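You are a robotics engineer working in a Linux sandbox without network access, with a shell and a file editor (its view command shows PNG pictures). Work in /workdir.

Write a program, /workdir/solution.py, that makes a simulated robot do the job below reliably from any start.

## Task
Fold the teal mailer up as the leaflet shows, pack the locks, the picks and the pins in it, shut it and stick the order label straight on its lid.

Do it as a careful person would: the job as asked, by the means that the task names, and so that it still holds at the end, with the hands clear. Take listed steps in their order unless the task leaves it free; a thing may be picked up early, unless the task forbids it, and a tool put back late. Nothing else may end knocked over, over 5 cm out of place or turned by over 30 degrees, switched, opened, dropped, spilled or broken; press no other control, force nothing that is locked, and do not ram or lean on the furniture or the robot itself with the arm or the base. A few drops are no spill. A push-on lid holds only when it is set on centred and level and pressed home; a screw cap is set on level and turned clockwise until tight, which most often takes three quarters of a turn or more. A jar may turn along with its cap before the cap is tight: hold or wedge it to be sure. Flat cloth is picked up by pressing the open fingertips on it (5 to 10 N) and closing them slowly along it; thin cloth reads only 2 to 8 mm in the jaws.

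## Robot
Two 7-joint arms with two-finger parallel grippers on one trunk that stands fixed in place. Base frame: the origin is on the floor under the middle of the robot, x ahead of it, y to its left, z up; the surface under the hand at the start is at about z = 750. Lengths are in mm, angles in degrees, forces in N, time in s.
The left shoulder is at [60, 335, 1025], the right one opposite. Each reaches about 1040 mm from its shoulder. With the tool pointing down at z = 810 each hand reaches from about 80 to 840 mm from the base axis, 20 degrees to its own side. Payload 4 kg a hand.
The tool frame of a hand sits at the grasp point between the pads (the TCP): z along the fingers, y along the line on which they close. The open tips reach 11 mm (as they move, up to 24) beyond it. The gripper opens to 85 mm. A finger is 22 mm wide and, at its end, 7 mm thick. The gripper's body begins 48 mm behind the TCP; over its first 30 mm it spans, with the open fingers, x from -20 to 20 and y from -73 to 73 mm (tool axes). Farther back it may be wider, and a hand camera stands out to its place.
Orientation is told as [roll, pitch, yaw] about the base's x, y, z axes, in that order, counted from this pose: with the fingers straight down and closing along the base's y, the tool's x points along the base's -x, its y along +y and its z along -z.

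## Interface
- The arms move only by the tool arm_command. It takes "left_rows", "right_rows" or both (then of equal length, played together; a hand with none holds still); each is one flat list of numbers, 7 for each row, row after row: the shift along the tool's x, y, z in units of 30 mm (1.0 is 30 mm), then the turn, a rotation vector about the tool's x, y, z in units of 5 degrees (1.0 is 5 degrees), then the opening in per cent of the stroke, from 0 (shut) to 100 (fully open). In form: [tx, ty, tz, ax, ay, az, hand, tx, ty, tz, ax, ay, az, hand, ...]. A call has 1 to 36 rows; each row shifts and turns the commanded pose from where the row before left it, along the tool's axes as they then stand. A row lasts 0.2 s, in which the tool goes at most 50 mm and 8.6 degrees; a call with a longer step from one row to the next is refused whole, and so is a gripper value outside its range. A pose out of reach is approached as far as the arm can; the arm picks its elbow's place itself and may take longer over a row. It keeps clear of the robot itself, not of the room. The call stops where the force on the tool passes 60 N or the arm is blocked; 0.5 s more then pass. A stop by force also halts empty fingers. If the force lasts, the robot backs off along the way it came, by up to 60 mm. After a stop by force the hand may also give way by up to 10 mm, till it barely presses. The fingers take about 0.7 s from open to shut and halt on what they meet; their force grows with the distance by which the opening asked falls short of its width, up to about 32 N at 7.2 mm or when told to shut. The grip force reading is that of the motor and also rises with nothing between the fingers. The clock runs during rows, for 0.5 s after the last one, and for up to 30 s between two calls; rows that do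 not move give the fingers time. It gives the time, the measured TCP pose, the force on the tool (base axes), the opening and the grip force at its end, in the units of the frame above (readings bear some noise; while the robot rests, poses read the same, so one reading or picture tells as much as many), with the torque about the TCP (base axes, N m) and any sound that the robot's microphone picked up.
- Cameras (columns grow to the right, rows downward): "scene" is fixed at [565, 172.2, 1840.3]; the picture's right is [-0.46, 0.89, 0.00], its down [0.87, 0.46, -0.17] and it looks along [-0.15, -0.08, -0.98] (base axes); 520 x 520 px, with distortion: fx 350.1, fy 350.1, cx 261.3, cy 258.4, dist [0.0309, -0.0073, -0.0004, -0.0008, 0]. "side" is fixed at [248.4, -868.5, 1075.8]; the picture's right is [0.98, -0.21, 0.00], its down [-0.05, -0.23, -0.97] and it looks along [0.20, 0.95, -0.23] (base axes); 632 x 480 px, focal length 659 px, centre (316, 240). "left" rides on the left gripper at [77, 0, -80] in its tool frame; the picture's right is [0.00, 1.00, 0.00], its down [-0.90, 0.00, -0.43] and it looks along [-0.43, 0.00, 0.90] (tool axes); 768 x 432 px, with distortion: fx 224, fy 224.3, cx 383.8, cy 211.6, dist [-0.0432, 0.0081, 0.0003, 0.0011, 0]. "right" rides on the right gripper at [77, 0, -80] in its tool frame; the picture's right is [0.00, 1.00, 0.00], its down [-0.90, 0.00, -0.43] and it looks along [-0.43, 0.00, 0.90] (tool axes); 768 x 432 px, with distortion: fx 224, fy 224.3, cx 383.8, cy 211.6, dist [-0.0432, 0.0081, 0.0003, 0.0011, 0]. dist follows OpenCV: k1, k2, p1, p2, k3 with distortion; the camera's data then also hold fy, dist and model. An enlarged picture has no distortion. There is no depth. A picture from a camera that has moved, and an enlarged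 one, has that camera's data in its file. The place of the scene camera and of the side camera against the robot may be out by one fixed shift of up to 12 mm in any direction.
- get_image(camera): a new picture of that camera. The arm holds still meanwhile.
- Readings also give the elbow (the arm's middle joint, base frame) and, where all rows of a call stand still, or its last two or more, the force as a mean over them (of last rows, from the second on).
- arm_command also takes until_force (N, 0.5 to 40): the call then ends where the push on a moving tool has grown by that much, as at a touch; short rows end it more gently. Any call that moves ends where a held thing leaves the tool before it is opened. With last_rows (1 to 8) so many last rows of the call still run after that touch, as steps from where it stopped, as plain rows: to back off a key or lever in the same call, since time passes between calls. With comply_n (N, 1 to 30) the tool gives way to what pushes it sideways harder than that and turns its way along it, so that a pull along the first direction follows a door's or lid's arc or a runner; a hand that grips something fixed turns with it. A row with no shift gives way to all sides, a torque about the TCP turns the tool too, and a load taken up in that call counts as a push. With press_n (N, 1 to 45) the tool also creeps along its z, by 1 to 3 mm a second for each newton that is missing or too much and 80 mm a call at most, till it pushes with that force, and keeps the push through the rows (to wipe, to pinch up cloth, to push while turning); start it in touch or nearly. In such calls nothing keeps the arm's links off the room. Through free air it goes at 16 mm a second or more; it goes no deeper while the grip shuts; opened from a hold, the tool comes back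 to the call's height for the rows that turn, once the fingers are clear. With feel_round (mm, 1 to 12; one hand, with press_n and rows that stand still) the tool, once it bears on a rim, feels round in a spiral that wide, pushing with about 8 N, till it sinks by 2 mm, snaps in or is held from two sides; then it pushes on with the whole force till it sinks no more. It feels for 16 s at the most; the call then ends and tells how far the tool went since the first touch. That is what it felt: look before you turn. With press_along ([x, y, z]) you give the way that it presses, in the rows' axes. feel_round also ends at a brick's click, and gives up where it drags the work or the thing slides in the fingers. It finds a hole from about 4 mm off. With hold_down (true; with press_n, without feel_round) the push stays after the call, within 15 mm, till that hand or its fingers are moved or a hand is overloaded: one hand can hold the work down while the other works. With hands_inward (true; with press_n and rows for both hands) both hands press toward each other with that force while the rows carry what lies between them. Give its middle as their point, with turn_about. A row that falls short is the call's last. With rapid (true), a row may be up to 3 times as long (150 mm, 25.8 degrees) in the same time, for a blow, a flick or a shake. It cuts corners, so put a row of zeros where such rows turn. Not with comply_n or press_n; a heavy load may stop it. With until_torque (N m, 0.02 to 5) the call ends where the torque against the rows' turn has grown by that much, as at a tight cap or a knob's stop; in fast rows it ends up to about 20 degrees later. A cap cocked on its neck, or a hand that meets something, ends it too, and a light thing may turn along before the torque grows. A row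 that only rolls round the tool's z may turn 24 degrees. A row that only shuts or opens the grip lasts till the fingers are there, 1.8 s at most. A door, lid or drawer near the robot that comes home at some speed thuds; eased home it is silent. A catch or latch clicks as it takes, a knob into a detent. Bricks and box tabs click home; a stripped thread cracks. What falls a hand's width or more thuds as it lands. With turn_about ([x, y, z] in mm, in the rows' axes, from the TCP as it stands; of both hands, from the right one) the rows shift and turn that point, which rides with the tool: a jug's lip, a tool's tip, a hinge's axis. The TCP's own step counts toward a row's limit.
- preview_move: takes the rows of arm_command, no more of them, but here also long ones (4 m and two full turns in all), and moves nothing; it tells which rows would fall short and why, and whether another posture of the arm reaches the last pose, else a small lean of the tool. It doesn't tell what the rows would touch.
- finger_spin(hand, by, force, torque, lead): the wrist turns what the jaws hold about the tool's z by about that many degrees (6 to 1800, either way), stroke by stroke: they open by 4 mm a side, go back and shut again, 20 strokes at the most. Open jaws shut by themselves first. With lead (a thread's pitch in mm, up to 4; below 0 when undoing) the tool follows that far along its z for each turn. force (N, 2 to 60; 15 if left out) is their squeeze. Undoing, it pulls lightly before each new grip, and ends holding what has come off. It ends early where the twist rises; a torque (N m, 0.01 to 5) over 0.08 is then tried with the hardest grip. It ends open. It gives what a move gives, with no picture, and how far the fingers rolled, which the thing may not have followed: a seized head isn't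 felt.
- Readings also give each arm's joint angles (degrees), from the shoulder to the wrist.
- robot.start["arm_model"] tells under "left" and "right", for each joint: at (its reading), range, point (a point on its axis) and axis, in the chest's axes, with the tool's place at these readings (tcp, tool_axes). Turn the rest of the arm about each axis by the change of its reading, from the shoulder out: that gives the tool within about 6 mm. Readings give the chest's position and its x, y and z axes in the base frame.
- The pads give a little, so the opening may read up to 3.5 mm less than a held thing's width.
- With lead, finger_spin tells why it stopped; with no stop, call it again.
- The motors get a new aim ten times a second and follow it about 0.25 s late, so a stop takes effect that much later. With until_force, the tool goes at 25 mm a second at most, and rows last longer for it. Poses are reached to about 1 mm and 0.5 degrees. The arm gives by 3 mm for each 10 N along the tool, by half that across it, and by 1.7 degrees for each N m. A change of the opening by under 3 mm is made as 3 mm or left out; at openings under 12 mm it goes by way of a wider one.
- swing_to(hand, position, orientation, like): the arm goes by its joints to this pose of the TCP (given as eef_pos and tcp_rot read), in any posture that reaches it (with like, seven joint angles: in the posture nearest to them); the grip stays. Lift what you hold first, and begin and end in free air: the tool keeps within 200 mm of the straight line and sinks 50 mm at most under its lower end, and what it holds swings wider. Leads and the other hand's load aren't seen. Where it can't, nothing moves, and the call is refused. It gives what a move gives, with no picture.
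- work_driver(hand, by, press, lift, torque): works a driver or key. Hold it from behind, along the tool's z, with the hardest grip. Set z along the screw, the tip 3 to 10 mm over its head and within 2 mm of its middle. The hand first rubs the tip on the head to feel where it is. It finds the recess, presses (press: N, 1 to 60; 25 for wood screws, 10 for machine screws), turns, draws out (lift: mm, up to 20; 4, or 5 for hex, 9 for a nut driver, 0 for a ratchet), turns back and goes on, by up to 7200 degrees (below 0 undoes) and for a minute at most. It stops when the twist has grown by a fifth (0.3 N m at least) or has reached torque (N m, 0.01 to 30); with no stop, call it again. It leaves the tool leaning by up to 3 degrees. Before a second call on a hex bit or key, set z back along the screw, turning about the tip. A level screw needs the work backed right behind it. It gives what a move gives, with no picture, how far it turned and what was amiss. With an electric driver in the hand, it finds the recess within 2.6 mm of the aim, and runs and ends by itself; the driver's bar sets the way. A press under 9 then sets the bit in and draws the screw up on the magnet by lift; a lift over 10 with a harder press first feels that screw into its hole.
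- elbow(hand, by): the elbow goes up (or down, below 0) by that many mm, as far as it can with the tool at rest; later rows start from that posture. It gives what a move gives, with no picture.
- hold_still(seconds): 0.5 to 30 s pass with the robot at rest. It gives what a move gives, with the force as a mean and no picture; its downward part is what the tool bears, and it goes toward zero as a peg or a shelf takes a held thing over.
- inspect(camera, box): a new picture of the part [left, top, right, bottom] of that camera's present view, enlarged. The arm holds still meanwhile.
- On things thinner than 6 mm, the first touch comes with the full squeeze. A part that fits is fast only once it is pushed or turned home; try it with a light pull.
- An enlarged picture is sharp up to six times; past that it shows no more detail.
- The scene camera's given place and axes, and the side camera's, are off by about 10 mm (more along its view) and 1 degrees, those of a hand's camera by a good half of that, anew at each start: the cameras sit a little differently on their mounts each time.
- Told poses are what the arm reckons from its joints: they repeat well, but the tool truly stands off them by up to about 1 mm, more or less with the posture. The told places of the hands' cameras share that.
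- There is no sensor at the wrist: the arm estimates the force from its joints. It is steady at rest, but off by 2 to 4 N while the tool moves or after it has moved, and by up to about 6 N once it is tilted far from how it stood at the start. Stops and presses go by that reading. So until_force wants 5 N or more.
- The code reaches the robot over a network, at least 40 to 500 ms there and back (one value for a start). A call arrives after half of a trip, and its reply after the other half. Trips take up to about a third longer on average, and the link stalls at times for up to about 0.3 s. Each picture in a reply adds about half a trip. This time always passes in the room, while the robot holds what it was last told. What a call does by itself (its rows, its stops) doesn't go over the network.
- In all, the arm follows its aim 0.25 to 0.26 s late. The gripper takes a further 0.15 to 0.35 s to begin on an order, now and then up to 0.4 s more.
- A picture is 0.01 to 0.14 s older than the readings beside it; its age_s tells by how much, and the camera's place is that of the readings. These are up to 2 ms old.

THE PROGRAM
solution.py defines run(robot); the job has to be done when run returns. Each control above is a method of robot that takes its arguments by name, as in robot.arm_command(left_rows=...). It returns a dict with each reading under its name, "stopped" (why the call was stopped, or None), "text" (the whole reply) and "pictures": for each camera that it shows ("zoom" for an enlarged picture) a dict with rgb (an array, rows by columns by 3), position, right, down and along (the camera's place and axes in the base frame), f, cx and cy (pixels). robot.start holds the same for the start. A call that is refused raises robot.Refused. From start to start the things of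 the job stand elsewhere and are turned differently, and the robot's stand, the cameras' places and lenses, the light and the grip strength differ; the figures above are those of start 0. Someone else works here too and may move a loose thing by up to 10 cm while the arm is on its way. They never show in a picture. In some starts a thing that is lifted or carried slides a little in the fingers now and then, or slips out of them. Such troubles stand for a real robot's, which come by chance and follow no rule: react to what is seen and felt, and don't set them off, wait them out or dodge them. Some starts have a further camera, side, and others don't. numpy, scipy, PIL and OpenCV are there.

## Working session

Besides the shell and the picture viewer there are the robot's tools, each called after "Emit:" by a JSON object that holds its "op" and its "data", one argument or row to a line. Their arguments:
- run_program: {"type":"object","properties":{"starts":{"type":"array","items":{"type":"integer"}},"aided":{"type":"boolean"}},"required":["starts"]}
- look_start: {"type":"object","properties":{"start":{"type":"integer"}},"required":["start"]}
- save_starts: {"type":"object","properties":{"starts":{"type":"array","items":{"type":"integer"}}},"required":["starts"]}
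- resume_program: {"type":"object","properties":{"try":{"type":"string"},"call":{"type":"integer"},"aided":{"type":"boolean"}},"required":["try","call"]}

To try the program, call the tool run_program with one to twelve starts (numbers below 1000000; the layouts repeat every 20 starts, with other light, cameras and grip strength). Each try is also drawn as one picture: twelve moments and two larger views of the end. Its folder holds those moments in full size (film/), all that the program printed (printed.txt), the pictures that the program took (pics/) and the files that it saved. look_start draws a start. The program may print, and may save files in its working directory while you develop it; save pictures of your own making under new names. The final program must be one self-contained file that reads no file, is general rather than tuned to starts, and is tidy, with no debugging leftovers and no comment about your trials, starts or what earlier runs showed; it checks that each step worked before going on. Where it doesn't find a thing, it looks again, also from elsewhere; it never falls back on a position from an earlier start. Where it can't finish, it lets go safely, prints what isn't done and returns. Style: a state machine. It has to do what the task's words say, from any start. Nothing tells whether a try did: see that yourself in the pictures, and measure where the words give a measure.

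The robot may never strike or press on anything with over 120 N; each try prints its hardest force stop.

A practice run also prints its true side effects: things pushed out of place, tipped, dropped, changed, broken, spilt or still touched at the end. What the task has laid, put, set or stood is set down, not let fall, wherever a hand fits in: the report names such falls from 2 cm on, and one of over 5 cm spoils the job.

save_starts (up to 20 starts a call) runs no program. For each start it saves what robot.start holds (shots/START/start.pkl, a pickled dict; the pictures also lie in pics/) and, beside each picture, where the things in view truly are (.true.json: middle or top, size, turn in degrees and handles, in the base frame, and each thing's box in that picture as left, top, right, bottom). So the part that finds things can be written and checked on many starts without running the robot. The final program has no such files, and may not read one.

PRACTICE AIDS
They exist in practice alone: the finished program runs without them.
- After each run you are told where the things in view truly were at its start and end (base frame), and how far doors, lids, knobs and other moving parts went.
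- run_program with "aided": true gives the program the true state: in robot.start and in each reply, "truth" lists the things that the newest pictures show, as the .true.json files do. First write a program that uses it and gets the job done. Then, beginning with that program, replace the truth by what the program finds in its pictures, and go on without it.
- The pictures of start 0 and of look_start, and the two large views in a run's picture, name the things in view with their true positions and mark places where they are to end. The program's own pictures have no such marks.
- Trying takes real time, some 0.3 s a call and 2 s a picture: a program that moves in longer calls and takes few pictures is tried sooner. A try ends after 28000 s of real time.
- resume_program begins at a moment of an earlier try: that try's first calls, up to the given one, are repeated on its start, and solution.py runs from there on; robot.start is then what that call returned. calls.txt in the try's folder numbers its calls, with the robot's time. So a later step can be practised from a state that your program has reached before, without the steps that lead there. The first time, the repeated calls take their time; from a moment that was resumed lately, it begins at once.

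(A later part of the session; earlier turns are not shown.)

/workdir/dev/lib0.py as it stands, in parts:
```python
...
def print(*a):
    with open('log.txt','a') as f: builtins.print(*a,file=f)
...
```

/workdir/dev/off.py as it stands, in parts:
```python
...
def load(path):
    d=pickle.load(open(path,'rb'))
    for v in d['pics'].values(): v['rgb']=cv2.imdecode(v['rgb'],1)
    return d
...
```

Emit:
{"op": "run_program", "data": {
  "starts": [2,9,15,4],
  "aided": true
}}

```text
start 2: the program ran to its end; ended at 652 s after 242 calls; force stops 1, the hardest at 60 N; side effects: none; picture: runs/070_start2/film.png
truly, at the start (base frame, mm): teal mailer middle [320.0, -35.0, 751.0], turned -117.0 degrees; locks middle [351.0, 356.0, 767.0], turned -7.0 degrees; teal mailer inside top [324.0, -37.0, 753.0], turned -117.0 degrees; picks middle [325.0, 219.0, 767.0], turned -5.0 degrees; pins middle [338.0, 287.0, 767.0], turned -14.0 degrees; order label middle [341.0, -412.0, 825.0], turned -90.0 degrees; label cassette middle [570.0, 270.0, 774.0], turned -90.0 degrees; pencil middle [590.0, 197.0, 753.0], turned -90.0 degrees; pencil middle [590.0, 173.0, 753.0], turned -90.0 degrees; goods board middle [338.0, 287.0, 754.0], turned -10.0 degrees; pencil middle [590.0, 149.0, 753.0], turned -90.0 degrees; teal mailer left inner wall middle [399.0, 123.0, 751.0], turned to -0.0 degrees (shut 90.0, open 0.0); pencil middle [590.0, 125.0, 753.0], turned -90.0 degrees; teal mailer left wall top middle [386.0, 96.0, 751.0], turned to -0.0 degrees (shut 90.0, open 0.0); parcel middle [542.0, 470.0, 785.0], turned -90.0 degrees; teal mailer right lid wing middle [418.0, -192.0, 751.0], turned to 0.0 degrees (shut 90.0, open 0.0)
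truly, at the end (base frame, mm): teal mailer middle [331.0, -84.0, 751.0], turned -92.0 degrees; locks middle [351.0, 356.0, 767.0], turned -7.0 degrees; teal mailer inside top [335.0, -84.0, 753.0], turned -92.0 degrees; picks middle [325.0, 219.0, 767.0], turned -5.0 degrees; pins middle [338.0, 287.0, 767.0], turned -14.0 degrees; order label middle [341.0, -412.0, 825.0], turned -90.0 degrees; teal mailer right front ear middle [299.0, -169.0, 778.0], turned to 86.2 degrees (shut 90.0, open 0.0); teal mailer left front ear middle [305.0, 1.0, 778.0], turned to 91.5 degrees (shut 90.0, open 0.0); teal mailer left back ear middle [375.0, 1.0, 784.0], turned to 85.0 degrees (shut 90.0, open 0.0); teal mailer front wall middle [280.0, -82.0, 779.0], turned to 89.8 degrees (shut 90.0, open 0.0); teal mailer left wall top middle [337.0, 63.0, 752.0], turned to 0.0 degrees (shut 90.0, open 0.0); teal mailer left inner wall middle [338.0, 93.0, 752.0], turned to -0.0 degrees (shut 90.0, open 0.0); teal mailer left outer wall middle [336.0, 32.0, 752.0], turned to 0.1 degrees (shut 90.0, open 0.0); teal mailer left lid wing middle [447.0, 9.0, 834.0], turned to -0.8 degrees (shut 90.0, open 0.0); teal mailer right back ear middle [369.0, -173.0, 784.0], turned to 82.8 degrees (shut 90.0, open 0.0); teal mailer right outer wall middle [327.0, -200.0, 752.0], turned to 0.5 degrees (shut 90.0, open 0.0)
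truly, parts that move: teal mailer left inner wall turns from 90 (shut) to 0 (open) degrees: -0 at the start, -0 to -0 on the way, -0 at the end; teal mailer left wall top turns from 90 (shut) to 0 (open) degrees: -0 at the start, -0 to 0.1 on the way, 0 at the end; teal mailer right lid wing turns from 90 (shut) to 0 (open) degrees: 0 at the start, -0.8 to 1.3 on the way, 1.2 at the end; teal mailer lid turns from 90 (shut) to 0 (open) degrees: -0 at the start, -76.4 to 96.4 on the way, -38.3 at the end; teal mailer right back ear turns from 90 (shut) to 0 (open) degrees: 0 at the start, -1.3 to 144.7 on the way, 82.8 at the end; teal mailer back wall turns from 90 (shut) to 0 (open) degrees: -0 at the start, -0 to 139 on the way, 68 at the end; teal mailer tuck flap turns from 90 (shut) to 0 (open) degrees: -0 at the start, -1.4 to -0 on the way, -1.2 at the end; teal mailer left back ear turns from 90 (shut) to 0 (open) degrees: 0 at the start, -6.6 to 150.8 on the way, 85 at the end
Setback in 'fold the back wall': the back flap stands at 106 degrees
Setback in 'fold the right ears': stopped in row 3 (right hand): the force on the tool passed its limit at 60 N (the readings are from after the stop); the commanded pose is now the measured one
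Setback in 'raise the left side': the fingers do not hold the side flap
Setback in 'raise the left side': the fingers do not hold the side flap
Setback in 'raise the left side': the fingers do not hold the side flap
Setback in 'raise the left side': the fingers do not hold the side flap
Not done: raise the left side, raise the right side, roll the right side, roll the left side, make room, pack the locks, pack the picks, pack the pins, crease the tuck, crease the wings, shut the lid, fetch the label, lay the label, press the label down

start 9: the program ran to its end; ended at 852 s after 352 calls; force stops 0; side effects: none; picture: runs/070_start9/film.png
truly, at the start (base frame, mm): teal mailer middle [397.0, 93.0, 751.0], turned -92.0 degrees; locks middle [367.0, 504.0, 767.0], turned 7.0 degrees; teal mailer inside top [401.0, 93.0, 753.0], turned -92.0 degrees; picks middle [376.0, 364.0, 767.0], turned 9.0 degrees; pins middle [372.0, 434.0, 767.0], turned 0.0 degrees; order label middle [371.0, -253.0, 825.0], turned -90.0 degrees; teal mailer right outer wall middle [394.0, -22.0, 751.0], turned to -0.0 degrees (shut 90.0, open 0.0); teal mailer right wall top middle [393.0, -53.0, 751.0], turned to -0.0 degrees (shut 90.0, open 0.0); teal mailer right front ear middle [317.0, -11.0, 751.0], turned to -0.0 degrees (shut 90.0, open 0.0); teal mailer right inner wall middle [392.0, -83.0, 751.0], turned to -0.0 degrees (shut 90.0, open 0.0); teal mailer right back ear middle [472.0, -16.0, 751.0], turned to 0.0 degrees (shut 90.0, open 0.0); goods board middle [372.0, 434.0, 754.0], turned 4.0 degrees; teal mailer front wall middle [319.0, 96.0, 751.0], turned to 0.0 degrees (shut 90.0, open 0.0); teal mailer back wall middle [476.0, 91.0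, 751.0], turned to -0.0 degrees (shut 90.0, open 0.0); teal mailer right lid wing middle [551.0, -8.0, 751.0], turned to 0.0 degrees (shut 90.0, open 0.0); label cassette middle [620.0, 420.0, 774.0], turned -90.0 degrees
truly, at the end (base frame, mm): teal mailer middle [405.0, 115.0, 751.0], turned -90.0 degrees; locks middle [402.0, 162.0, 761.0], turned -180.0 degrees; teal mailer inside top [409.0, 115.0, 753.0], turned -90.0 degrees; picks middle [400.0, 72.0, 761.0], turned -180.0 degrees; pins middle [403.0, 118.0, 761.0], turned -180.0 degrees; order label middle [371.0, -253.0, 825.0], turned -90.0 degrees; teal mailer right lid wing middle [404.0, 43.0, 827.0], turned to 103.2 degrees (shut 90.0, open 0.0); teal mailer right wall top middle [404.0, 30.0, 806.0], turned to 92.1 degrees (shut 90.0, open 0.0); teal mailer left lid wing middle [405.0, 191.0, 827.0], turned to 92.5 degrees (shut 90.0, open 0.0); teal mailer left wall top middle [405.0, 200.0, 806.0], turned to 94.0 degrees (shut 90.0, open 0.0); teal mailer right front ear middle [375.0, 30.0, 777.0], turned to 89.4 degrees (shut 90.0, open 0.0); teal mailer right outer wall middle [404.0, 27.0, 779.0], turned to 89.5 degrees (shut 90.0, open 0.0); teal mailer right inner wall middle [404.0, 34.0, 780.0], turned to 87.2 degrees (shut 90.0, open 0.0); teal mailer left front ear middle [377.0, 200.0, 777.0], turned to 89.4 degrees (shut 90.0, open 0.0); teal mailer right back ear middle [433.0, 30.0, 777.0], turned to 89.4 degrees (shut 90.0, open 0.0); teal mailer left outer wall middle [405.0, 204.0, 779.0], turned to 89.5 degrees (shut 90.0, open 0.0)
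truly, parts that move: teal mailer right outer wall turns from 90 (shut) to 0 (open) degrees: -0 at the start, -0 to 90.4 on the way, 89.5 at the end; teal mailer right wall top turns from 90 (shut) to 0 (open) degrees: -0 at the start, -0 to 97.9 on the way, 92.1 at the end; teal mailer right front ear turns from 90 (shut) to 0 (open) degrees: -0 at the start, -54.9 to 151.4 on the way, 89.4 at the end; teal mailer right inner wall turns from 90 (shut) to 0 (open) degrees: -0 at the start, -0.3 to 107.8 on the way, 87.2 at the end; teal mailer right back ear turns from 90 (shut) to 0 (open) degrees: 0 at the start, -0.2 to 152.6 on the way, 89.4 at the end; teal mailer front wall turns from 90 (shut) to 0 (open) degrees: 0 at the start, 0 to 153.8 on the way, 90.8 at the end; teal mailer back wall turns from 90 (shut) to 0 (open) degrees: -0 at the start, -0 to 134.3 on the way, 90.8 at the end; teal mailer right lid wing turns from 90 (shut) to 0 (open) degrees: 0 at the start, -4.5 to 172 on the way, 103.2 at the end
Setback in 'pack the pins': the fingers do not hold the pins
Setback in 'shut the lid': the lid flap stands at 44 degrees
Setback in 'shut the lid': stopped in row 11 (right hand): the held thing left the tool; the commanded pose is now the measured one
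Setback in 'shut the lid': the lid flap stands at 42 degrees
Setback in 'shut the lid': the lid flap stands at 47 degrees
Not done: shut the lid, fetch the label, lay the label, press the label down

start 15: the program ran to its end; ended at 900 s after 350 calls; force stops 0; side effects: none; picture: runs/070_start15/film.png
truly, at the start (base frame, mm): teal mailer middle [507.0, 7.0, 751.0], turned -74.0 degrees; locks middle [505.0, 486.0, 767.0], turned 42.0 degrees; teal mailer inside top [511.0, 9.0, 753.0], turned -74.0 degrees; picks middle [593.0, 378.0, 767.0], turned 44.0 degrees; pins middle [549.0, 432.0, 767.0], turned 35.0 degrees; order label middle [544.0, -310.0, 825.0], turned -91.0 degrees; teal mailer right wall top middle [549.0, -133.0, 751.0], turned to -0.0 degrees (shut 90.0, open 0.0); teal mailer right outer wall middle [540.0, -104.0, 751.0], turned to -0.0 degrees (shut 90.0, open 0.0); teal mailer right inner wall middle [557.0, -162.0, 751.0], turned to -0.0 degrees (shut 90.0, open 0.0); teal mailer right front ear middle [463.0, -117.0, 751.0], turned to -0.0 degrees (shut 90.0, open 0.0); teal mailer right back ear middle [612.0, -74.0, 751.0], turned to 0.0 degrees (shut 90.0, open 0.0); teal mailer front wall middle [431.0, -15.0, 751.0], turned to 0.0 degrees (shut 90.0, open 0.0); label feeder middle [594.0, -310.0, 787.0], turned -91.0 degrees; teal mailer back wall middle [583.0, 30.0, 751.0], turned to -0.0 degrees (shut 90.0, open 0.0); teal mailer right lid wing middle [685.0, -41.0, 751.0], turned to 0.0 degrees (shut 90.0, open 0.0); goods board middle [549.0, 432.0, 754.0], turned 39.0 degrees
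truly, at the end (base frame, mm): teal mailer middle [490.0, 61.0, 751.0], turned -96.0 degrees; locks middle [494.0, 113.0, 761.0], turned 175.0 degrees; teal mailer inside top [494.0, 61.0, 753.0], turned -96.0 degrees; picks middle [483.0, 21.0, 761.0], turned 174.0 degrees; pins middle [498.0, 67.0, 761.0], turned 174.0 degrees; order label middle [544.0, -310.0, 825.0], turned -91.0 degrees; teal mailer right lid wing middle [483.0, -11.0, 826.0], turned to 103.2 degrees (shut 90.0, open 0.0); teal mailer right wall top middle [482.0, -23.0, 806.0], turned to 91.3 degrees (shut 90.0, open 0.0); teal mailer left lid wing middle [498.0, 137.0, 826.0], turned to 91.7 degrees (shut 90.0, open 0.0); teal mailer right outer wall middle [482.0, -27.0, 779.0], turned to 89.5 degrees (shut 90.0, open 0.0); teal mailer right front ear middle [453.0, -20.0, 777.0], turned to 89.4 degrees (shut 90.0, open 0.0); teal mailer right inner wall middle [482.0, -20.0, 780.0], turned to 87.9 degrees (shut 90.0, open 0.0); teal mailer left wall top middle [499.0, 146.0, 806.0], turned to 94.1 degrees (shut 90.0, open 0.0); teal mailer right back ear middle [510.0, -26.0, 777.0], turned to 89.4 degrees (shut 90.0, open 0.0); teal mailer tuck flap middle [444.0, 66.0, 865.0], turned to 61.2 degrees (shut 90.0, open 0.0); teal mailer left front ear middle [470.0, 149.0, 777.0], turned to 89.4 degrees (shut 90.0, open 0.0)
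truly, parts that move: teal mailer right wall top turns from 90 (shut) to 0 (open) degrees: -0 at the start, -3.2 to 98.3 on the way, 91.3 at the end; teal mailer right outer wall turns from 90 (shut) to 0 (open) degrees: -0 at the start, -0 to 90.4 on the way, 89.5 at the end; teal mailer right inner wall turns from 90 (shut) to 0 (open) degrees: -0 at the start, -0 to 109.2 on the way, 87.9 at the end; teal mailer right front ear turns from 90 (shut) to 0 (open) degrees: -0 at the start, -57.5 to 151.7 on the way, 89.4 at the end; teal mailer right back ear turns from 90 (shut) to 0 (open) degrees: 0 at the start, -1.4 to 146 on the way, 89.4 at the end; teal mailer front wall turns from 90 (shut) to 0 (open) degrees: 0 at the start, -0.1 to 154.6 on the way, 90.9 at the end; teal mailer back wall turns from 90 (shut) to 0 (open) degrees: -0 at the start, -0 to 135.7 on the way, 90.2 at the end; teal mailer right lid wing turns from 90 (shut) to 0 (open) degrees: 0 at the start, -5 to 172 on the way, 103.2 at the end
Setback in 'roll the left side': stopped in row 1 (left hand): the held thing left the tool; the commanded pose is now the measured one
Setback in 'pack the pins': the fingers do not hold the pins
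Setback in 'shut the lid': the lid flap stands at 45 degrees
Setback in 'shut the lid': stopped in row 8 (right hand): the held thing left the tool; the commanded pose is now the measured one
Setback in 'shut the lid': stopped in row 9 (right hand): the held thing left the tool; the commanded pose is now the measured one
Setback in 'shut the lid': the lid flap stands at 51 degrees
Not done: shut the lid, fetch the label, lay the label, press the label down

start 4: the program ran to its end; ended at 831 s after 346 calls; force stops 0; side effects: none; picture: runs/070_start4/film.png
truly, at the start (base frame, mm): teal mailer middle [489.0, 36.0, 751.0], turned -99.0 degrees; locks middle [543.0, 450.0, 767.0], turned -12.0 degrees; teal mailer inside top [493.0, 35.0, 753.0], turned -99.0 degrees; picks middle [507.0, 315.0, 767.0], turned -10.0 degrees; pins middle [525.0, 383.0, 767.0], turned -19.0 degrees; order label middle [478.0, -306.0, 825.0], turned -90.0 degrees; goods board middle [525.0, 383.0, 754.0], turned -15.0 degrees; teal mailer left inner wall middle [517.0, 211.0, 751.0], turned to -0.0 degrees (shut 90.0, open 0.0); label cassette middle [720.0, 370.0, 774.0], turned -90.0 degrees; teal mailer left wall top middle [512.0, 181.0, 751.0], turned to -0.0 degrees (shut 90.0, open 0.0); teal mailer right outer wall middle [471.0, -79.0, 751.0], turned to -0.0 degrees (shut 90.0, open 0.0); teal mailer right wall top middle [467.0, -109.0, 751.0], turned to -0.0 degrees (shut 90.0, open 0.0); teal mailer right inner wall middle [462.0, -139.0, 751.0], turned to -0.0 degrees (shut 90.0, open 0.0); teal mailer right front ear middle [396.0, -58.0, 751.0], turned to -0.0 degrees (shut 90.0, open 0.0); teal mailer left outer wall middle [507.0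, 151.0, 751.0], turned to -0.0 degrees (shut 90.0, open 0.0); teal mailer right back ear middle [549.0, -82.0, 751.0], turned to 0.0 degrees (shut 90.0, open 0.0)
truly, at the end (base frame, mm): teal mailer middle [416.0, 64.0, 751.0], turned -90.0 degrees; locks middle [414.0, 111.0, 761.0], turned -180.0 degrees; teal mailer inside top [420.0, 64.0, 753.0], turned -90.0 degrees; picks middle [411.0, 20.0, 761.0], turned 180.0 degrees; pins middle [417.0, 67.0, 761.0], turned -179.0 degrees; order label middle [419.0, 42.0, 806.0], turned -90.0 degrees; teal mailer left wall top middle [417.0, 150.0, 806.0], turned to 94.2 degrees (shut 90.0, open 0.0); teal mailer right wall top middle [416.0, -21.0, 807.0], turned to 83.7 degrees (shut 90.0, open 0.0); teal mailer left front ear middle [387.0, 150.0, 778.0], turned to 89.4 degrees (shut 90.0, open 0.0); teal mailer left outer wall middle [417.0, 153.0, 779.0], turned to 89.5 degrees (shut 90.0, open 0.0); teal mailer left lid wing middle [418.0, 141.0, 784.0], turned to 91.4 degrees (shut 90.0, open 0.0); teal mailer left inner wall middle [417.0, 146.0, 779.0], turned to 85.1 degrees (shut 90.0, open 0.0); teal mailer right front ear middle [387.0, -21.0, 778.0], turned to 89.4 degrees (shut 90.0, open 0.0); teal mailer right outer wall middle [416.0, -24.0, 779.0], turned to 89.5 degrees (shut 90.0, open 0.0); teal mailer right inner wall middle [416.0, -17.0, 781.0], turned to 95.5 degrees (shut 90.0, open 0.0); teal mailer right lid wing middle [417.0, -8.0, 785.0], turned to 103.3 degrees (shut 90.0, open 0.0)
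truly, parts that move: teal mailer left inner wall turns from 90 (shut) to 0 (open) degrees: -0 at the start, -0 to 106.6 on the way, 85.1 at the end; teal mailer left wall top turns from 90 (shut) to 0 (open) degrees: -0 at the start, -3.3 to 98.3 on the way, 94.2 at the end; teal mailer right outer wall turns from 90 (shut) to 0 (open) degrees: -0 at the start, -0 to 90 on the way, 89.5 at the end; teal mailer right wall top turns from 90 (shut) to 0 (open) degrees: -0 at the start, -0 to 91.4 on the way, 83.7 at the end; teal mailer right inner wall turns from 90 (shut) to 0 (open) degrees: -0 at the start, -0.7 to 109.7 on the way, 95.5 at the end; teal mailer right front ear turns from 90 (shut) to 0 (open) degrees: -0 at the start, -62.4 to 150.3 on the way, 89.4 at the end; teal mailer left outer wall turns from 90 (shut) to 0 (open) degrees: -0 at the start, -0 to 90.3 on the way, 89.5 at the end; teal mailer right back ear turns from 90 (shut) to 0 (open) degrees: 0 at the start, -1.4 to 147.3 on the way, 89.5 at the end
Setback in 'shut the lid': the lid flap stands at 82 degrees
The mailer is folded, packed, shut and labelled.
```

```bash
cd /workdir; cat > dev/part.sh <<'E'
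#!/bin/bash
# part.sh run from to [width]
awk -v a="== $2" -v b="== $3" 'index($0,a)==1{p=1} index($0,b)==1&&p&&index($0,a)!=1{exit} p' /workdir/runs/$1/log.txt | sed -E 's/ (locks|picks|pins)\([^)]*\)//g; s/ [LR](front|back)_ear=8[0-9]\/(89|90)\??//g; s/ sw[lr]=-?[0-9]+//g' | grep -v ' elbow | $' | cut -c1-${4:-170}
E
chmod +x dev/part.sh; dev/part.sh 070_start2 "fold the front" "fold the left ears" | head -90
```

```text
== fold the front wall #43 t=104 try 0 real=177
#44 fold_front l[31 -6 24] r[23 -124 19] | 
#45 fold_front l[28 -7 9] F(-3 -1 38) | 
#46 sound r[22 -123 -1] F(-1 -3 18) | 
#47 lift_edge l[28 -7 9] F(-4 18 36) r[22 -118 -1] F(-2 -21 6) | 
#48 lift_edge l[28 -7 9] F(-3 18 36) r[22 -101 40] F(1 -19 11) | front=47
#49 lift_edge l[28 -7 9] F(-4 -1 37) r[23 -128 2] | front=20
#50 fold_front l[1 31 19] | 
#51 fold_front l[1 31 9] F(0 3 30) | 
#52 fold_front r[23 -28 24] F(-1 -13 17) | Lfront_ear=-30 Rfront_ear=-30 front=148
#53 fold_front wait | Lfront_ear=-57 Rfront_ear=-57 front=154
#54 fold_front r[23 -110 90] | Lfront_ear=-30 Rfront_ear=-30 front=90
#55 fold_front l[-100 31 149] | 
#56 observe l[-164 -45 150] r[167 -34 150] | 
  SEEN mailer 0.88 0.5s err(0.1,0.6;-0.4) front=94/90? Lfront_ear=-0/-30 Rfront_ear=1/-30
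== crease the lid #58 t=150 try 0 real=285
#59 hold_floor r[-13 -1 18] | 
#61 hold_floor r[-13 -3 3] F(-1 -3 33) | 
#62 crease_lid l[-102 211 15] | 
#64 sound l[-101 210 0] F(-1 -1 9) | 
#65 lift_edge l[-99 204 0] F(-2 14 1) r[-13 -3 3] F(3 -15 34) | 
#66 lift_edge l[-99 204 0] F(-2 14 1) r[-13 -3 3] F(3 -15 34) | 
#67 lift_edge l[-99 178 63] F(-4 12 8) r[-13 -3 3] F(3 -14 33) | Lwing=14 lid=43
#68 lift_edge l[-102 212 2] r[-13 -3 3] F(1 -4 34) | Lwing=1 lid=15
#69 crease_lid l[-100 97 68] | Lwing=12 back=11 lid=96
#70 crease_lid l[-119 193 130] | Lwing=1 back=0
#71 observe l[-163 -46 149] | lid=46
  SEEN mailer 0.69 0.2s err(0.2,0.1;-0.5) Lfront_ear=-0/-30 Rfront_ear=1/-30
== fold the back wall #72 t=198 try 0 real=389
#73 grip_lid l[-154 143 88] | 
#75 grip_lid l[-76 142 45] | 
#76 grip_lid l[-66 106 58] op2.9 | back=5 lid=86
#77 grip_lid l[-66 106 54] F(4 4 10) op3.2 | back=-0 lid=91
#78 fold_back l[-67 69 103] F(1 5 17) op3.2 | back=96 lid=-32
#79 let_go r[46 -12 135] | lid=-34
#80 fold_back l[-67 36 85] F(2 1 9) op2.9 | back=137 lid=-75
#81 fold_back wait | Lback_ear=-5
#82 fold_back l[-67 67 90] F(1 -2 11) op3.2 | Lback_ear=-1 back=113 box(-1,-1,2;-1) lid=-67
#83 keep_lid l[-67 90 87] F(-1 -0 15) op3.2 | back=95 lid=-59
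#84 observe r[166 -36 150] | 
  SEEN mailer 0.54 0.2s err(0.9,0.8;-0.4) back=106/94 lid=-49/-58 Lfront_ear=-0/-30? Rfront_ear=1/-30
SETBACK the back flap stands at 106 degrees
#87 free_hands r[168 -35 150] | 
#88 let_go l[-145 109 86] | lid=-37
#89 observe l[-163 -46 149] r[167 -35 150] | 
  SEEN mailer 0.63 1.1s err(1.4,-0.2;-0.1) front=104/90? back=74/94? lid=-32/-37? Lfront_ear=-1/-30 Lback_ear=95/-1? Lwing=-19/0? Rfront_ear=-1/-30 Rwing=70/1
== fold the back wall #91 t=241 try 1 real=499
#92 hold_floor r[-13 -0 18] | back=73
#93 hold_floor r[-12 -3 3] F(0 -3 34) | 
#94 grip_lid l[-154 135 126] | 
#95 grip_lid l[-76 105 96] | 
#96 grip_lid l[-69 58 113] F(1 9 -2) op2.9 | back=81 lid=10
#97 grip_lid l[-69 58 113] F(-1 9 17) op3.2 | 
#98 fold_back l[-69 58 113] F(0 13 17) op3.2 | 
#99 let_go r[45 -10 134] | Lwing=-3 back=92 box(3,0,2;2) lid=-2
#100 fold_back l[-68 39 89] F(-1 2 9) op2.9 | Lwing=0 back=138 box(1,2,2;0) lid=-75
#101 fold_back wait | Lback_ear=-7
#102 fold_back l[-68 71 93] F(-1 -2 9) op3.2 | Lback_ear=-1 back=114 lid=-68
#103 keep_lid l[-67 94 89] F(-2 -1 15) op3.2 | back=97 lid=-61
#104 observe r[167 -34 150] | 
  SEEN mailer 0.69 0.3s err(0.7,-0.4;-0.0) front=105/90 lid=-50/-60 Lfront_ear=-1/-30? Lback_ear=95/-1 Lwing=-19/0 Rfront_ear=-1/-29 Rwing=70/1
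== fold the right ears #105 t=286 try 0 real=608
#106 fold_ear r[193 76 99] | 
#108 fold_ear r[123 76 14] q[-9, 44, 9, 126, -68, 49, 168] | 
#109 fold_ear r[69 30 12] F(19 -6 -2) q[-30, 48, -28, 136, -80, 20, 175] | Rback_ear=144 back=88 box(-7,-3,2;0) lid=-52
#111 fold_ear r[144 22 59] | Rback_ear=83 box(-3,-7,2;-1)
#112 fold_ear r[152 -89 119] q[-2, 4, 4, 143, -29, 44, -65] | 
#113 fold_ear r[120 -99 30] F(3 -3 5) q[1, 28, -3, 144, -45, 28, -55] | Rfront_ear=-19 box(-6,-8,2;-2) lid=-49 !stops so far: 1, the hardest at 60 N !stopped in row 3 (ri
SETBACK stopped in row 3 (right hand): the force on the tool passed its limit at 60 N (the readings are from after the stop); the commanded pose is now the measured one
#114 free_hands wait |  !stops so far: 1, the hardest at 60 N
#115 free_hands r[143 -82 95] | Rfront_ear=-23 back=78 box(-5,-17,2;-1) lid=-40 !stops so far: 1, the hardest at 60 N
#116 let_go l[-149 111 96] | box(-3,0,1;-1) !stops so far: 1, the hardest at 60 N
#117 observe l[-165 -43 157] r[166 -34 150] | Lfront_ear=-23 !stops so far: 1, the hardest at 60 N
  SEEN mailer 0.58 1.2s err(-0.3,0.5;0.4) front=107/90? lid=-33/-40? Lfront_ear=-1/-23 Lwing=-13/0? Rfront_ear=-2/-23 Rback_ear=94/83 Rwing=10/1 Router=-5/0 Rtop=-9/1 Rin
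== fold the right ears #119 t=325 try 1 real=693
#120 pinch r[65 -55 110] | back=73 front=77 !stops so far: 1, the hardest at 60 N
#121 pinch r[45 -51 21] q[21, 27, -14, 141, -35, 6, -92] | lid=-35 !stops so far: 1, the hardest at 60 N
#122 pinch r[45 -51 20] F(-2 -2 5) op2.9 q[21, 27, -14, 141, -35, 6, -92] | box(2,2,2;0) front=90 !stops so far: 1, the hardest at 60 N
#123 grip_lid l[-156 138 132] |  !stops so far: 1, the hardest at 60 N
#124 grip_lid l[-77 108 103] |  !stops so far: 1, the hardest at 60 N
#125 grip_lid l[-68 55 122] op3.2 | back=86 box(2,3,5;-1) tilt4 front=94 lid=-1 !stops so far: 1, the hardest at 60 N
#126 grip_lid l[-69 53 115] F(2 -0 5) op3.2 | back=93 box(1,3,1;0) front=90 lid=-4 !stops so far: 1, the hardest at 60 N
#127 keep_lid l[-70 91 100] op3.2 | back=90 lid=-41 !stops so far: 1, the hardest at 60 N
#128 let_go r[66 -55 111] | box(2,1,2;0) !stops so far: 1, the hardest at 60 N
#129 fold_ear r[152 -92 114] q[-5, 6, -1, 143, -29, 43, -67] |  !stops so far: 1, the hardest at 60 N
#130 fold_ear r[114 -91 10] q[-2, 34, -10, 142, -46, 23, -57] | Rfront_ear=-19 !stops so far: 1, the hardest at 60 N
#131 fold_ear r[58 -27 11] q[-10, 37, -37, 142, -65, -3, -48] | Rfront_ear=148 box(-1,-4,2;-1) front=84 !stops so far: 1, the hardest at 60 N
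#132 fold_ear wait |  !stops so far: 1, the hardest at 60 N
#133 fold_ear r[127 -22 67] q[-8, 18, -10, 142, -46, 24, -52] | Rfront_ear=86 !stops so far: 1, the hardest at 60 N
#134 observe r[167 -29 150] | back=87 lid=-38 !stops so far: 1, the hardest at 60 N
```

```bash
cd /workdir; sed -i "s/cut -c1/sed -E 's\/ !stops so far: [0-9]+, the hardest at [0-9]+ N\/\/' | cut -c1/" dev/part.sh; dev/part.sh 070_start2 "raise the left" "xx" | head -42; for s in 9 15 4; do dev/part.sh 070_start$s "raise the left" "roll the right" | grep -E "lift_edge|sound"; done
```

```text
== raise the left side #155 t=443 try 0 real=1028
#156 raise_side elbow |  !left hand out of reach, approached as far as the arm can: row 1
#157 raise_side l[-221 -23 22] | 
#158 raise_side elbow |  !left hand out of reach, approached as far as the arm can: row 1
#159 sound l[-220 -23 0] q[-4, 52, -62, 128, -112, -48, 169] | 
#160 lift_edge l[-210 -22 7] q[-3, 51, -63, 126, -114, -49, 170] r[42 -52 20] F(-1 -4 12) op2.9 q[22, 27, -14, 142, -31, 5, -97] | box(-2,0,2;0)
#161 lift_edge l[-205 -22 6] q[-2, 51, -63, 126, -114, -49, 170] r[42 -52 20] F(-2 -3 13) op2.9 q[23, 27, -14, 142, -31, 5, -97] | 
#162 lift_edge l[-225 -23 9] q[-6, 50, -63, 128, -114, -49, 171] r[44 -52 20] F(-6 -1 13) op2.9 q[22, 27, -14, 142, -31, 6, -97] | 
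#163 raise_side l[-153 -23 48] q[2, 51, -70, 118, -121, -59, 170] | box(0,0,2;0)
#164 raise_side l[-206 -22 87] q[-12, 54, -86, 121, -120, -70, 171] | 
#165 raise_side elbow |  !left hand out of reach, approached as far as the arm can: row 1
#166 raise_side l[-175 -9 87] op64.7/0N | 
#167 raise_side elbow | 
#168 raise_side l[-175 -10 33] op64.7/0N | 
#169 raise_side l[-148 -10 33] | 
SETBACK the fingers do not hold the side flap
#170 free_hands wait | 
#171 free_hands l[-150 -7 110] | 
#172 let_go r[66 -56 112] | 
#173 observe l[-163 -46 157] q[-38, 65, -105, 137, -111, -47, 168] r[168 -29 151] | 
#174 observe elbow |  !left hand out of reach, approached as far as the arm can: row 1
  SEEN mailer 0.76 1.0s err(1.0,0.5;0.1) lid=-24/-38? Lfront_ear=83/92 Lwing=-14/-1? Louter=-4/0? Ltop=5/0 Linner=5/-0 Rback_ear=88/83 Rwing=-21/1 Rtop=-11/1 Rinner=21/0
== raise the left side #176 t=487 try 1 real=1150
#177 pinch r[66 -55 111] | 
#178 pinch r[46 -51 21] q[24, 27, -11, 142, -48, 7, -78] | 
#179 pinch r[45 -51 21] F(1 -3 10) op2.9 q[24, 26, -11, 142, -48, 7, -78] | 
#180 raise_side elbow |  !left hand out of reach, approached as far as the arm can: row 1
#181 raise_side l[-220 -23 21] | 
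#182 raise_side elbow |  !left hand out of reach, approached as far as the arm can: row 1
#183 sound l[-220 -23 -0] q[-4, 51, -61, 128, -112, -47, 169] | 
#184 lift_edge l[-209 -22 6] q[-3, 51, -62, 126, -114, -48, 170] r[45 -52 21] F(4 -1 16) op2.9 q[25, 26, -10, 142, -48, 7, -79] | 
#185 lift_edge l[-203 -22 6] q[-2, 51, -62, 126, -114, -48, 170] r[44 -52 21] F(5 -1 15) op2.9 q[25, 26, -10, 142, -48, 7, -79] | 
#186 lift_edge l[-224 -22 10] q[-6, 50, -62, 128, -114, -48, 171] r[45 -52 21] F(-7 -3 21) op2.9 q[25, 26, -9, 142, -48, 8, -79] | 
#187 raise_side l[-152 -23 48] q[2, 51, -70, 118, -121, -58, 170] | 
#188 raise_side l[-205 -22 86] q[-12, 54, -86, 122, -121, -69, 171] | 
#189 raise_side elbow |  !left hand out of reach, approached as far as the arm can: row 1
#190 raise_side l[-175 -9 86] | 
#191 raise_side elbow | 
#192 raise_side l[-174 -9 32] | 
#193 raise_side l[-147 -9 33] | 
SETBACK the fingers do not hold the side flap
#194 free_hands wait | 
#120 sound l[-221 -24 -0] F(-2 -2 21) | 
#121 lift_edge l[-216 -24 -0] F(-12 0 7) r[42 -53 19] F(9 -0 11) op2.9 | 
#122 lift_edge l[-216 -24 -0] F(-10 1 6) r[42 -53 19] F(9 -1 13) op2.9 | 
#123 lift_edge l[-200 -24 38] F(-8 -1 6) r[42 -53 19] F(9 -1 10) op2.9 | Linner=33 Ltop=13
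#124 lift_edge l[-224 -25 2] r[42 -53 19] F(1 -1 12) op2.9 | Linner=12 Ltop=0
#143 sound r[222 -24 -0] F(4 -0 17) | 
#144 lift_edge l[-64 89 95] F(-5 1 14) op3.3 r[215 -24 -0] F(10 1 4) | 
#145 lift_edge l[-64 89 95] F(-4 2 14) op3.3 r[198 -24 38] F(6 -1 5) | Rinner=32 Rtop=16
#146 lift_edge l[-64 89 95] F(3 2 14) op3.3 r[226 -23 3] | Rinner=12 Rtop=3
#105 sound l[-222 -25 -1] F(-2 -3 16) | 
#106 lift_edge l[-216 -25 -0] F(-7 1 6) r[42 -51 17] F(4 -2 14) op2.9 | 
#107 lift_edge l[-201 -26 38] F(-9 1 4) r[42 -51 17] F(4 -2 13) op2.9 | Linner=25 Ltop=19
#108 lift_edge l[-227 -26 3] r[42 -51 17] F(-3 -2 16) op2.9 | Linner=8 Ltop=5
#127 sound r[220 -24 -0] F(0 -5 19) | 
#128 lift_edge l[-69 87 96] F(-10 2 10) op3.2 r[215 -24 0] F(7 -1 8) | 
#129 lift_edge l[-68 87 96] F(-9 2 10) op3.2 r[197 -25 36] | Rinner=35 Rtop=14
#130 lift_edge l[-69 87 96] F(-0 2 10) op3.2 r[225 -25 1] | Rinner=14 Rtop=0
#121 sound l[-220 -25 -0] F(-3 -2 19) | 
#122 lift_edge l[-214 -24 -0] F(-11 1 9) r[46 -52 19] F(6 0 13) op2.8 | 
#123 lift_edge l[-214 -24 -0] F(-11 2 7) r[45 -52 18] F(6 0 14) op2.8 | 
#124 lift_edge l[-198 -24 38] F(-11 0 7) r[46 -52 18] F(6 0 14) op2.8 | Linner=35 Ltop=11
#125 lift_edge l[-224 -25 1] r[46 -52 18] F(-2 -1 12) op2.8 | Linner=13 Ltop=0
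#144 sound r[222 -23 -1] F(1 -3 14) | 
#145 lift_edge l[-65 88 95] F(-7 -1 14) op3.2 r[215 -23 -0] F(6 0 5) | 
#146 lift_edge l[-64 88 95] F(-7 -1 14) op3.2 r[200 -25 38] F(6 -1 3) | Rinner=26 Rtop=19
#147 lift_edge l[-65 89 95] F(-0 -1 13) op3.2 r[226 -25 3] | Rinner=8 Rtop=5
```

```bash
cd /workdir; sed -n '/^#134 /,/^#156 /p' runs/070_start2/log.txt | sed -E 's/ !stops so far: [0-9]+, the hardest at [0-9]+ N//' | cut -c1-190; grep -c "q\[" runs/070_start*/log.txt; for s in 9 15 4; do grep "q\[" runs/070_start$s/log.txt | sed -E 's/ F\([^)]*\)//g' | cut -d'|' -f1 | cut -c1-130 | awk '!s[$2]++'; done; python3 - <<'E'
import pickle
st=pickle.load(open('/workdir/shots/2/start.pkl','rb')); m=st['arm_model']
for h in m:
    print(h,m[h]['range'],m[h]['at'])
E
```

```text
#134 observe r[167 -29 150] | back=87 lid=-38
  SEEN mailer 0.79 0.5s err(-0.3,-0.2;-0.4) Lfront_ear=-1/-23? Lwing=-12/-0 Linner=4/-0? Rwing=9/1 Router=-4/0 Rtop=-10/1 Rinner=24/0
== fold the left ears #135 t=378 try 0 real=812
#136 pinch r[65 -55 110] | box(1,0,2;0)
#137 pinch r[45 -52 21] q[20, 27, -16, 142, -31, 5, -96] | 
#138 pinch r[45 -51 21] F(-1 -4 6) op2.9 q[21, 27, -15, 142, -31, 5, -96] | box(1,2,1;1) front=90
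#139 let_go l[-148 118 95] | back=68
#140 observe l[-164 -48 157] | 
  SEEN mailer 0.64 0.5s err(0.6,-0.5;0.1) lid=-29/-38? Lfront_ear=-1/-23 Lwing=-13/-1 Linner=5/-0 Rback_ear=87/83 Rwing=8/1? Router=-3/1 Rtop=-10/1 Rinner=24/0
#142 fold_ear l[-192 84 102] | 
#143 fold_ear l[-121 82 19] | 
#144 fold_ear l[-56 37 27] | Lback_ear=151
#145 fold_ear wait | back=64
#146 fold_ear l[-144 31 75] | Lback_ear=85
#147 fold_ear l[-153 -89 122] | 
#148 fold_ear l[-114 -91 18] swl=29 | 
#149 fold_ear l[-59 -27 19] | Lfront_ear=159
#150 fold_ear wait | 
#151 fold_ear l[-128 -21 75] swl=44 | Lfront_ear=92
#152 observe swl=25 swr=-8 elbow |  !left hand out of reach, approached as far as the arm can: row 1
#153 observe l[-165 -46 158] swl=91 | back=67
#154 observe swl=71 elbow |  !left hand out of reach, approached as far as the arm can: row 1
  SEEN mailer 0.70 0.6s err(0.6,0.2;0.4) lid=-28/-38? Lfront_ear=83/92 Lwing=-14/-1? Linner=5/-0 Rback_ear=87/83 Rwing=6/1? Rtop=-10/1 Rinner=23/0
== raise the left side #155 t=443 try 0 real=1028
#156 raise_side elbow |  !left hand out of reach, approached as far as the arm can: row 1
runs/070_start15/log.txt:3
runs/070_start2/log.txt:44
runs/070_start4/log.txt:0
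runs/070_start9/log.txt:3
#91 fold_ear r[62 30 16] q[18, 43, -6, 127, -102, 33, 167] 
#89 let_go l[-147 110 86] q[-7, 83, -6, 27, -42, 115, 67] 
#118 grip_lid l[-156 153 112] q[-6, 82, -3, 18, -45, 116, 70] 
left [[-175.0, 175.0], [-126.0, 126.0], [-175.0, 175.0], [2.0, 145.0], [-175.0, 175.0], [-117.0, 117.0], [-175.0, 175.0]] [-8.23, 20.67, -25.69, 91.38, 9.39, 70.04, 160.76]
right [[-175.0, 175.0], [-126.0, 126.0], [-175.0, 175.0], [2.0, 145.0], [-175.0, 175.0], [-117.0, 117.0], [-175.0, 175.0]] [-6.08, 19.25, -43.48, 85.7, 13.21, 80.5, 142.12]
```

```bash
cd /workdir; for s in 9 15 4; do echo "--- $s"; dev/part.sh 070_start$s "crease the tuck" "xx" 200| awk '/SETBACK/{print; exit} {print}' | grep -v "take_lid\|observe [lr]"; done
```

```text
--- 9
== crease the tuck #256 t=603 try 0 real=1357
  SEEN mailer 0.69 1.0s err(-0.4,-1.0;0.0) lid=-23/-28? Linner=92/85 Rwing=4/-1 Rinner=95/87
#262 crease_tuck r[25 84 189] |
#263 crease_tuck r[23 22 135] F(3 -4 6) | tuck_flap=142
#265 crease_tuck r[130 24 227] | tuck_flap=80
  SEEN mailer 0.79 0.5s err(0.9,-1.0;0.3) Linner=92/85 Rinner=95/87?
== crease the wings #267 t=633 try 0 real=1441
#268 crease_wings r[174 85 130] | 
#270 crease_wings r[112 80 111] | 
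#271 double_wing r[72 26 103] F(5 1 2) | Rwing=124 box(-2,-1,2;-2)
#272 double_wing r[121 52 115] | Rwing=61 box(1,0,2;0)
#273 double_wing r[55 48 103] F(5 -2 1) op17.2/1N | Rwing=158
#274 double_wing r[53 51 103] op7.3 | Rwing=172 box(2,2,2;1)
#275 let_go l[-121 50 162] | back=91 box(2,4,2;-1)
#276 crease_wings l[-109 97 107] | 
#277 double_wing l[-68 24 99] | Lwing=116
#278 double_wing l[-118 50 110] | Lwing=57
#279 double_wing l[-54 48 98] op17.6/2N | Lwing=151
#280 double_wing l[-52 52 98] op6.8 | Lwing=172 box(1,2,1;0)
#281 let_go l[-213 72 138] op40.7/0N | Lwing=93 box(1,4,2;-1)
#282 observe elbow |
  SEEN mailer 0.68 0.6s err(-0.6,-3.5;-0.3) Lwing=101/93 Linner=92/85? Rinner=95/87
== shut the lid #284 t=669 try 0 real=1556
#285 hold_wall l[-90 -11 62] | 
#286 hold_wall l[-90 -12 56] F(-1 -2 36) | 
#287 let_go r[214 68 143] op41.1/0N | lid=-15
#288 shut_lid r[10 52 123] | Rwing=104
#290 shut_lid r[11 -41 97] | lid=47
#291 shut_lid r[11 -24 75] op38.7/6N | lid=66 tuck_flap=116
#292 shut_lid r[11 -51 60] F(5 2 8) | lid=82 tuck_flap=69
#293 shut_lid r[11 -49 56] F(1 2 13) | lid=85 tuck_flap=59
#294 shut_lid r[10 -50 135] | lid=42 tuck_flap=63
#295 let_go l[-160 -11 133] | 
  SEEN mailer 0.67 1.2s err(1.0,-1.6;-0.4) Lwing=88/92 Linner=92/85 Rwing=92/103 Rinner=94/87
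SETBACK the lid flap stands at 44 degrees
--- 15
== crease the tuck #266 t=667 try 0 real=1532
  SEEN mailer 0.70 1.1s err(0.7,0.3;0.5) Linner=96/85 Rwing=70/-1 Rtop=97/91
#272 crease_tuck r[24 83 190] |
#273 crease_tuck r[24 22 136] F(-2 -3 5) | tuck_flap=137
#275 crease_tuck r[129 22 228] | tuck_flap=77
  SEEN mailer 0.72 0.5s err(0.5,-1.0;0.7) Linner=96/85 Rwing=70/-1 Rtop=97/91?
== crease the wings #277 t=697 try 0 real=1613
#278 crease_wings r[173 83 132] | 
#279 crease_wings r[112 78 114] | 
#280 double_wing r[71 25 105] | Rwing=122 box(-1,-2,2;0)
#281 double_wing r[120 50 116] | Rwing=61
#282 double_wing r[53 47 104] | Rwing=155 box(-1,0,2;1)
#283 double_wing r[53 50 105] F(0 -5 0) op6.7 | Rwing=172
#284 let_go l[-124 49 165] | box(-2,3,2;-1)
#285 crease_wings l[-112 99 109] |
#286 double_wing l[-69 25 101] | Lwing=120
#287 double_wing l[-119 51 112] | Lwing=60
#288 double_wing l[-54 49 101] | Lwing=154
#289 double_wing l[-52 52 101] op7.2 | Lwing=172
#290 let_go l[-213 73 139] | Lwing=92
  SEEN mailer 0.59 0.6s err(-0.0,-1.9;0.1) Lwing=101/92 Linner=95/85? Rtop=97/91
== shut the lid #292 t=731 try 0 real=1729
#293 hold_wall l[-91 -8 65] | 
#294 hold_wall l[-90 -11 55] F(-2 -2 30) | 
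#295 let_go r[214 72 144] op40.8/0N | lid=-15
#296 shut_lid r[10 50 123] | Rwing=104
#297 shut_lid r[9 -42 97] | lid=49
#298 shut_lid r[9 -25 75] | lid=65 tuck_flap=116
#299 shut_lid r[9 -52 60] F(-2 -1 5) | lid=82 tuck_flap=68
#300 shut_lid r[9 -51 56] F(-3 0 12) | lid=85 tuck_flap=57
#301 shut_lid r[10 -53 135] | lid=43 tuck_flap=61
#302 let_go l[-161 -9 135] | 
  SEEN mailer 0.73 1.1s err(0.2,-1.2;0.3) Linner=95/85 Rwing=92/103 Rtop=97/91
SETBACK the lid flap stands at 45 degrees
--- 4
== crease the tuck #246 t=575 try 0 real=1318
  SEEN mailer 0.70 0.9s err(1.4,-0.6;-0.3) Linner=93/84 Rtop=95/84
#253 crease_tuck r[26 83 188] | 
#254 crease_tuck r[25 22 134] | tuck_flap=139
#256 crease_tuck r[131 24 227] | tuck_flap=78
  SEEN mailer 0.79 0.5s err(0.9,-2.1;-0.4) Linner=93/84 Rtop=95/84?
== crease the wings #258 t=606 try 0 real=1396
#259 crease_wings r[174 84 129] | 
#260 crease_wings r[112 78 110] | 
#261 double_wing r[71 26 103] | Rwing=122 box(-2,-2,2;-1)
#262 double_wing r[120 51 114] | Rwing=61 box(1,-1,2;0)
#263 double_wing r[54 47 103] | Rwing=158
#264 double_wing r[53 50 103] op7.1 | Rwing=172 box(2,1,2;1)
#265 let_go l[-121 49 162] | 
#266 crease_wings l[-109 98 107] | 
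#267 double_wing l[-67 25 99] F(-5 -2 -2) | Lwing=121 box(3,3,2;0)
#268 double_wing l[-116 50 109] | Lwing=60 box(1,2,1;-1)
#269 double_wing l[-51 48 99] | Lwing=158
#270 double_wing l[-50 52 99] op7.1 | Lwing=172
#271 let_go l[-211 73 138] op40.7/0N | Lwing=91
  SEEN mailer 0.66 0.6s err(1.2,-0.8;-0.9) Lwing=101/91 Linner=93/84? Router=85/90 Rtop=96/84
== shut the lid #273 t=637 try 0 real=1499
#274 hold_wall l[-90 -9 62] |
#275 hold_wall l[-88 -10 55] F(-2 -4 39) | 
#276 let_go r[214 72 142] op40.7/0N | lid=-15
#277 shut_lid r[10 51 122] | Rwing=104
#278 shut_lid r[10 -42 96] | lid=50
#279 shut_lid r[10 -25 73] | lid=67 tuck_flap=116
#280 shut_lid r[10 -51 58] | lid=85 tuck_flap=94
#281 shut_lid r[11 -52 51] F(-1 -0 5) | lid=92 tuck_flap=88
#282 shut_lid r[10 -51 135] | 
#283 let_go l[-159 -10 133] | 
  SEEN mailer 0.64 1.1s err(0.8,-0.9;-0.2) lid=82/91? Linner=93/85 Rwing=90/103 Rtop=95/84
SETBACK the lid flap stands at 82 degrees
```

```bash
cd /workdir; for s in 9 15 4; do echo "--- $s"; grep -E "^#[0-9]+ (take|pack) .*op|SETBACK the fingers do not hold the pins" runs/070_start$s/log.txt | cut -d'|' -f1 | cut -c1-100 | grep -E "take|SETB"; done;  dev/part.sh 070_start15 "roll the left" "make room" 170 | grep -v "pinch\|observe [lr]" | head -50; dev/part.sh 070_start4 "roll the right" "roll the left" 170 | tail -14
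```

```text
--- 9
#212 take l[-382 -43 14] op36.1/6N 
#225 take l[-242 -31 14] op38.1/16N 
SETBACK the fingers do not hold the pins
#250 take l[-249 -41 12] op31.7/7N 
--- 15
#219 take l[-420 13 19] op35.5/10N 
#232 take l[-314 103 15] op38.1/19N 
SETBACK the fingers do not hold the pins
#259 take l[-370 60 22] op31.7/7N 
--- 4
#213 take l[-380 144 15] op36.0/7N 
#226 take l[-246 104 12] op37.9/20N 
#240 take l[-312 125 14] op31.6/7N 
== roll the left side #158 t=407 try 0 real=1041
  SEEN mailer 0.68 0.5s err(-1.0,0.4;0.4) Ltop=18/6 Linner=15/22 Rinner=90/86
#164 iron_side l[-191 -12 55] | 
#165 iron_side l[-97 -12 67] | Lback_ear=89 Lfront_ear=89 Linner=28 Louter=83 Ltop=9
#166 iron_side l[-80 -14 55] F(-1 2 28) | Louter=89 Ltop=98
#168 iron_side l[-151 -13 119] | Linner=25 Ltop=56
#170 roll_side l[-196 -13 110] | 
#171 roll_side l[-186 -14 59] | Louter=50
#172 roll_side l[-82 -13 15] F(1 1 5) op16.0/22N | Linner=96 Louter=89 Ltop=75
#173 lock_side l[-86 -14 13] op15.2/0N | Linner=100 Ltop=79 !stopped in row 1 (left hand): the held thing left the tool; the commanded pose is now the measured one
SETBACK stopped in row 1 (left hand): the held thing left the tool; the commanded pose is now the measured one
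#175 free_hands l[-86 -13 83] | 
#176 let_go r[84 -12 89] | 
  SEEN mailer 0.61 1.2s err(0.4,-0.2;0.6) front=94/89? lid=-23/-29? Ltop=23/80 Linner=23/99 Rwing=23/-1 Rtop=98/93 Rinner=96/86
== roll the left side #180 t=466 try 1 real=1180
  SEEN mailer 0.69 0.6s err(-0.6,0.2;-0.1) front=95/89 lid=-23/-28 Lwing=4/-0? Ltop=23/80 Linner=24/99? Rwing=23/-1 Rtop=98/93 Rinner=96/87
#186 iron_side l[-190 -12 55] | 
#187 iron_side l[-96 -12 68] | 
#188 iron_side l[-80 -14 55] F(-1 2 26) | Linner=84 Ltop=95
#190 iron_side l[-150 -13 121] | 
#192 roll_side l[-196 -12 112] | 
#193 roll_side l[-186 -13 62] | 
#194 roll_side l[-83 -13 15] | 
#195 lock_side l[-85 -13 15] op9.6/6N | 
#196 lock_side l[-84 -12 6] F(0 2 12) op9.1/9N | 
#197 lock_side l[-85 -13 8] | 
#198 lock_side l[-84 -13 66] | 
#199 lock_side l[-85 -14 56] F(-2 -2 27) | 
#200 lock_side l[-85 -12 90] | 
#201 let_go r[85 -11 90] | Rtop=92
  SEEN mailer 0.71 1.2s err(-0.0,-0.8;0.1) lid=-20/-28? Lwing=6/-0 Linner=90/85 Rwing=18/-1 Rinner=91/87
#160 iron_side wait | Rtop=91 box(0,-2,1;-1)
#161 iron_side r[151 -11 119] | Rinner=22 Router=49 Rtop=50
#162 roll_side r[196 -12 110] | 
#163 roll_side r[186 -12 60] | Rback_ear=84 Rfront_ear=86
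#164 roll_side r[83 -11 14] | Rback_ear=89 Rfront_ear=89 Rinner=100 Router=89 Rtop=73
#165 lock_side r[86 -11 14] op9.7/6N | Rinner=110 Rtop=70
#166 lock_side r[86 -13 3] F(-3 2 9) op9.7/6N | Rinner=104 Rtop=76
#167 lock_side r[86 -12 3] | 
#168 lock_side r[86 -11 65] | 
#169 lock_side r[87 -13 57] F(2 -3 32) | Rinner=96 Rtop=84 !heard: click
#170 lock_side r[86 -12 89] | box(1,-2,6;0) tilt6
#171 let_go l[-145 113 84] | box(0,-2,1;-1) lid=-27
#173 observe l[-163 -36 147] r[165 -41 149] | 
  SEEN mailer 0.76 1.0s err(1.2,0.2;-0.6) Ltop=17/1 Linner=14/27 Rtop=91/85
```

```bash
cd /workdir; dev/part.sh 070_start4 "fetch the label" "xx" 170 | grep -v "observe [lr]"; python3 - <<'E'
from PIL import Image
im=Image.open('/workdir/runs/070_start4/film.png'); print(im.size)
w,h=im.size
im.crop((0,int(h*0.55),w,h)).save('/tmp/a.png')
E
```

```text
== fetch the label #305 t=726 try 0 real=1685
#306 locate_label r[403 72 115] | 
#308 locate_label r[533 73 116] | 
  SEEN label 0.65 0.0s [ 0.1 -0.7 -1.3] -0.3
#310 fetch_label r[448 37 79] | 
#311 fetch_label r[400 37 78] | order label(372,60,78;-0,t3)
#312 fetch_label r[399 40 148] | order label(372,62,138;1,t16)
== lay the label #312 t=745 try 0 real=1709
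  SEEN mailer 0.68 0.6s err(0.9,-0.5;-0.0) Linner=91/85 Rwing=90/103? Rtop=96/84? Rinner=91/96?
#315 lay_label r[42 -24 100] | order label(18,-0,84;1,t28)
#316 see_label l[-15 1 135] | 
  SEEN label 0.76 0.0s [ 2.1  0.7 -6.2] 1.5
#318 lay_label r[45 -21 100] | order label(22,2,83;2,t29)
#319 see_label l[-15 1 135] | 
  SEEN label 0.82 0.0s [ 2.   0.7 -5.6] 1.5
#321 lay_label r[45 -21 100] | 
#322 lay_label r[45 -21 81] | order label(19,3,72;-0,t20)
#323 lay_label l[-1 -8 80] | 
#325 lay_label r[47 -21 74] | order label(22,3,64;-0,t9)
#326 lay_label l[-1 -10 55] F(-3 -2 26) | 
#327 lay_label r[82 -22 75] | order label(23,3,57;-0,t5)
#328 lay_label r[173 -21 142] | 
#329 lay_label l[-1 -10 75] | 
#330 see_label l[-16 1 135] | 
  SEEN label 1.00 0.0s [ 1.7  0.3 -2. ] -0.7
== press the label down #332 t=787 try 0 real=1807
#333 press_label l[-9 1 64] | 
#335 press_label l[12 25 57] F(-2 -1 8) | 
#336 press_label l[49 -7 62] | 
#337 press_label l[56 -23 62] | 
  SEEN mailer 0.67 1.0s err(1.7,-1.3;-0.1) Linner=91/85 Rwing=90/103 Rtop=96/84 Rinner=91/96
#341 see_label l[-15 0 135] | 
  SEEN label 1.00 0.0s [ 1.7  0.3 -3.1] -0.6
#344 press_label l[-161 -39 145] r[164 -40 151] | 
time 831.0 real=1883
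(1280, 1000)
```

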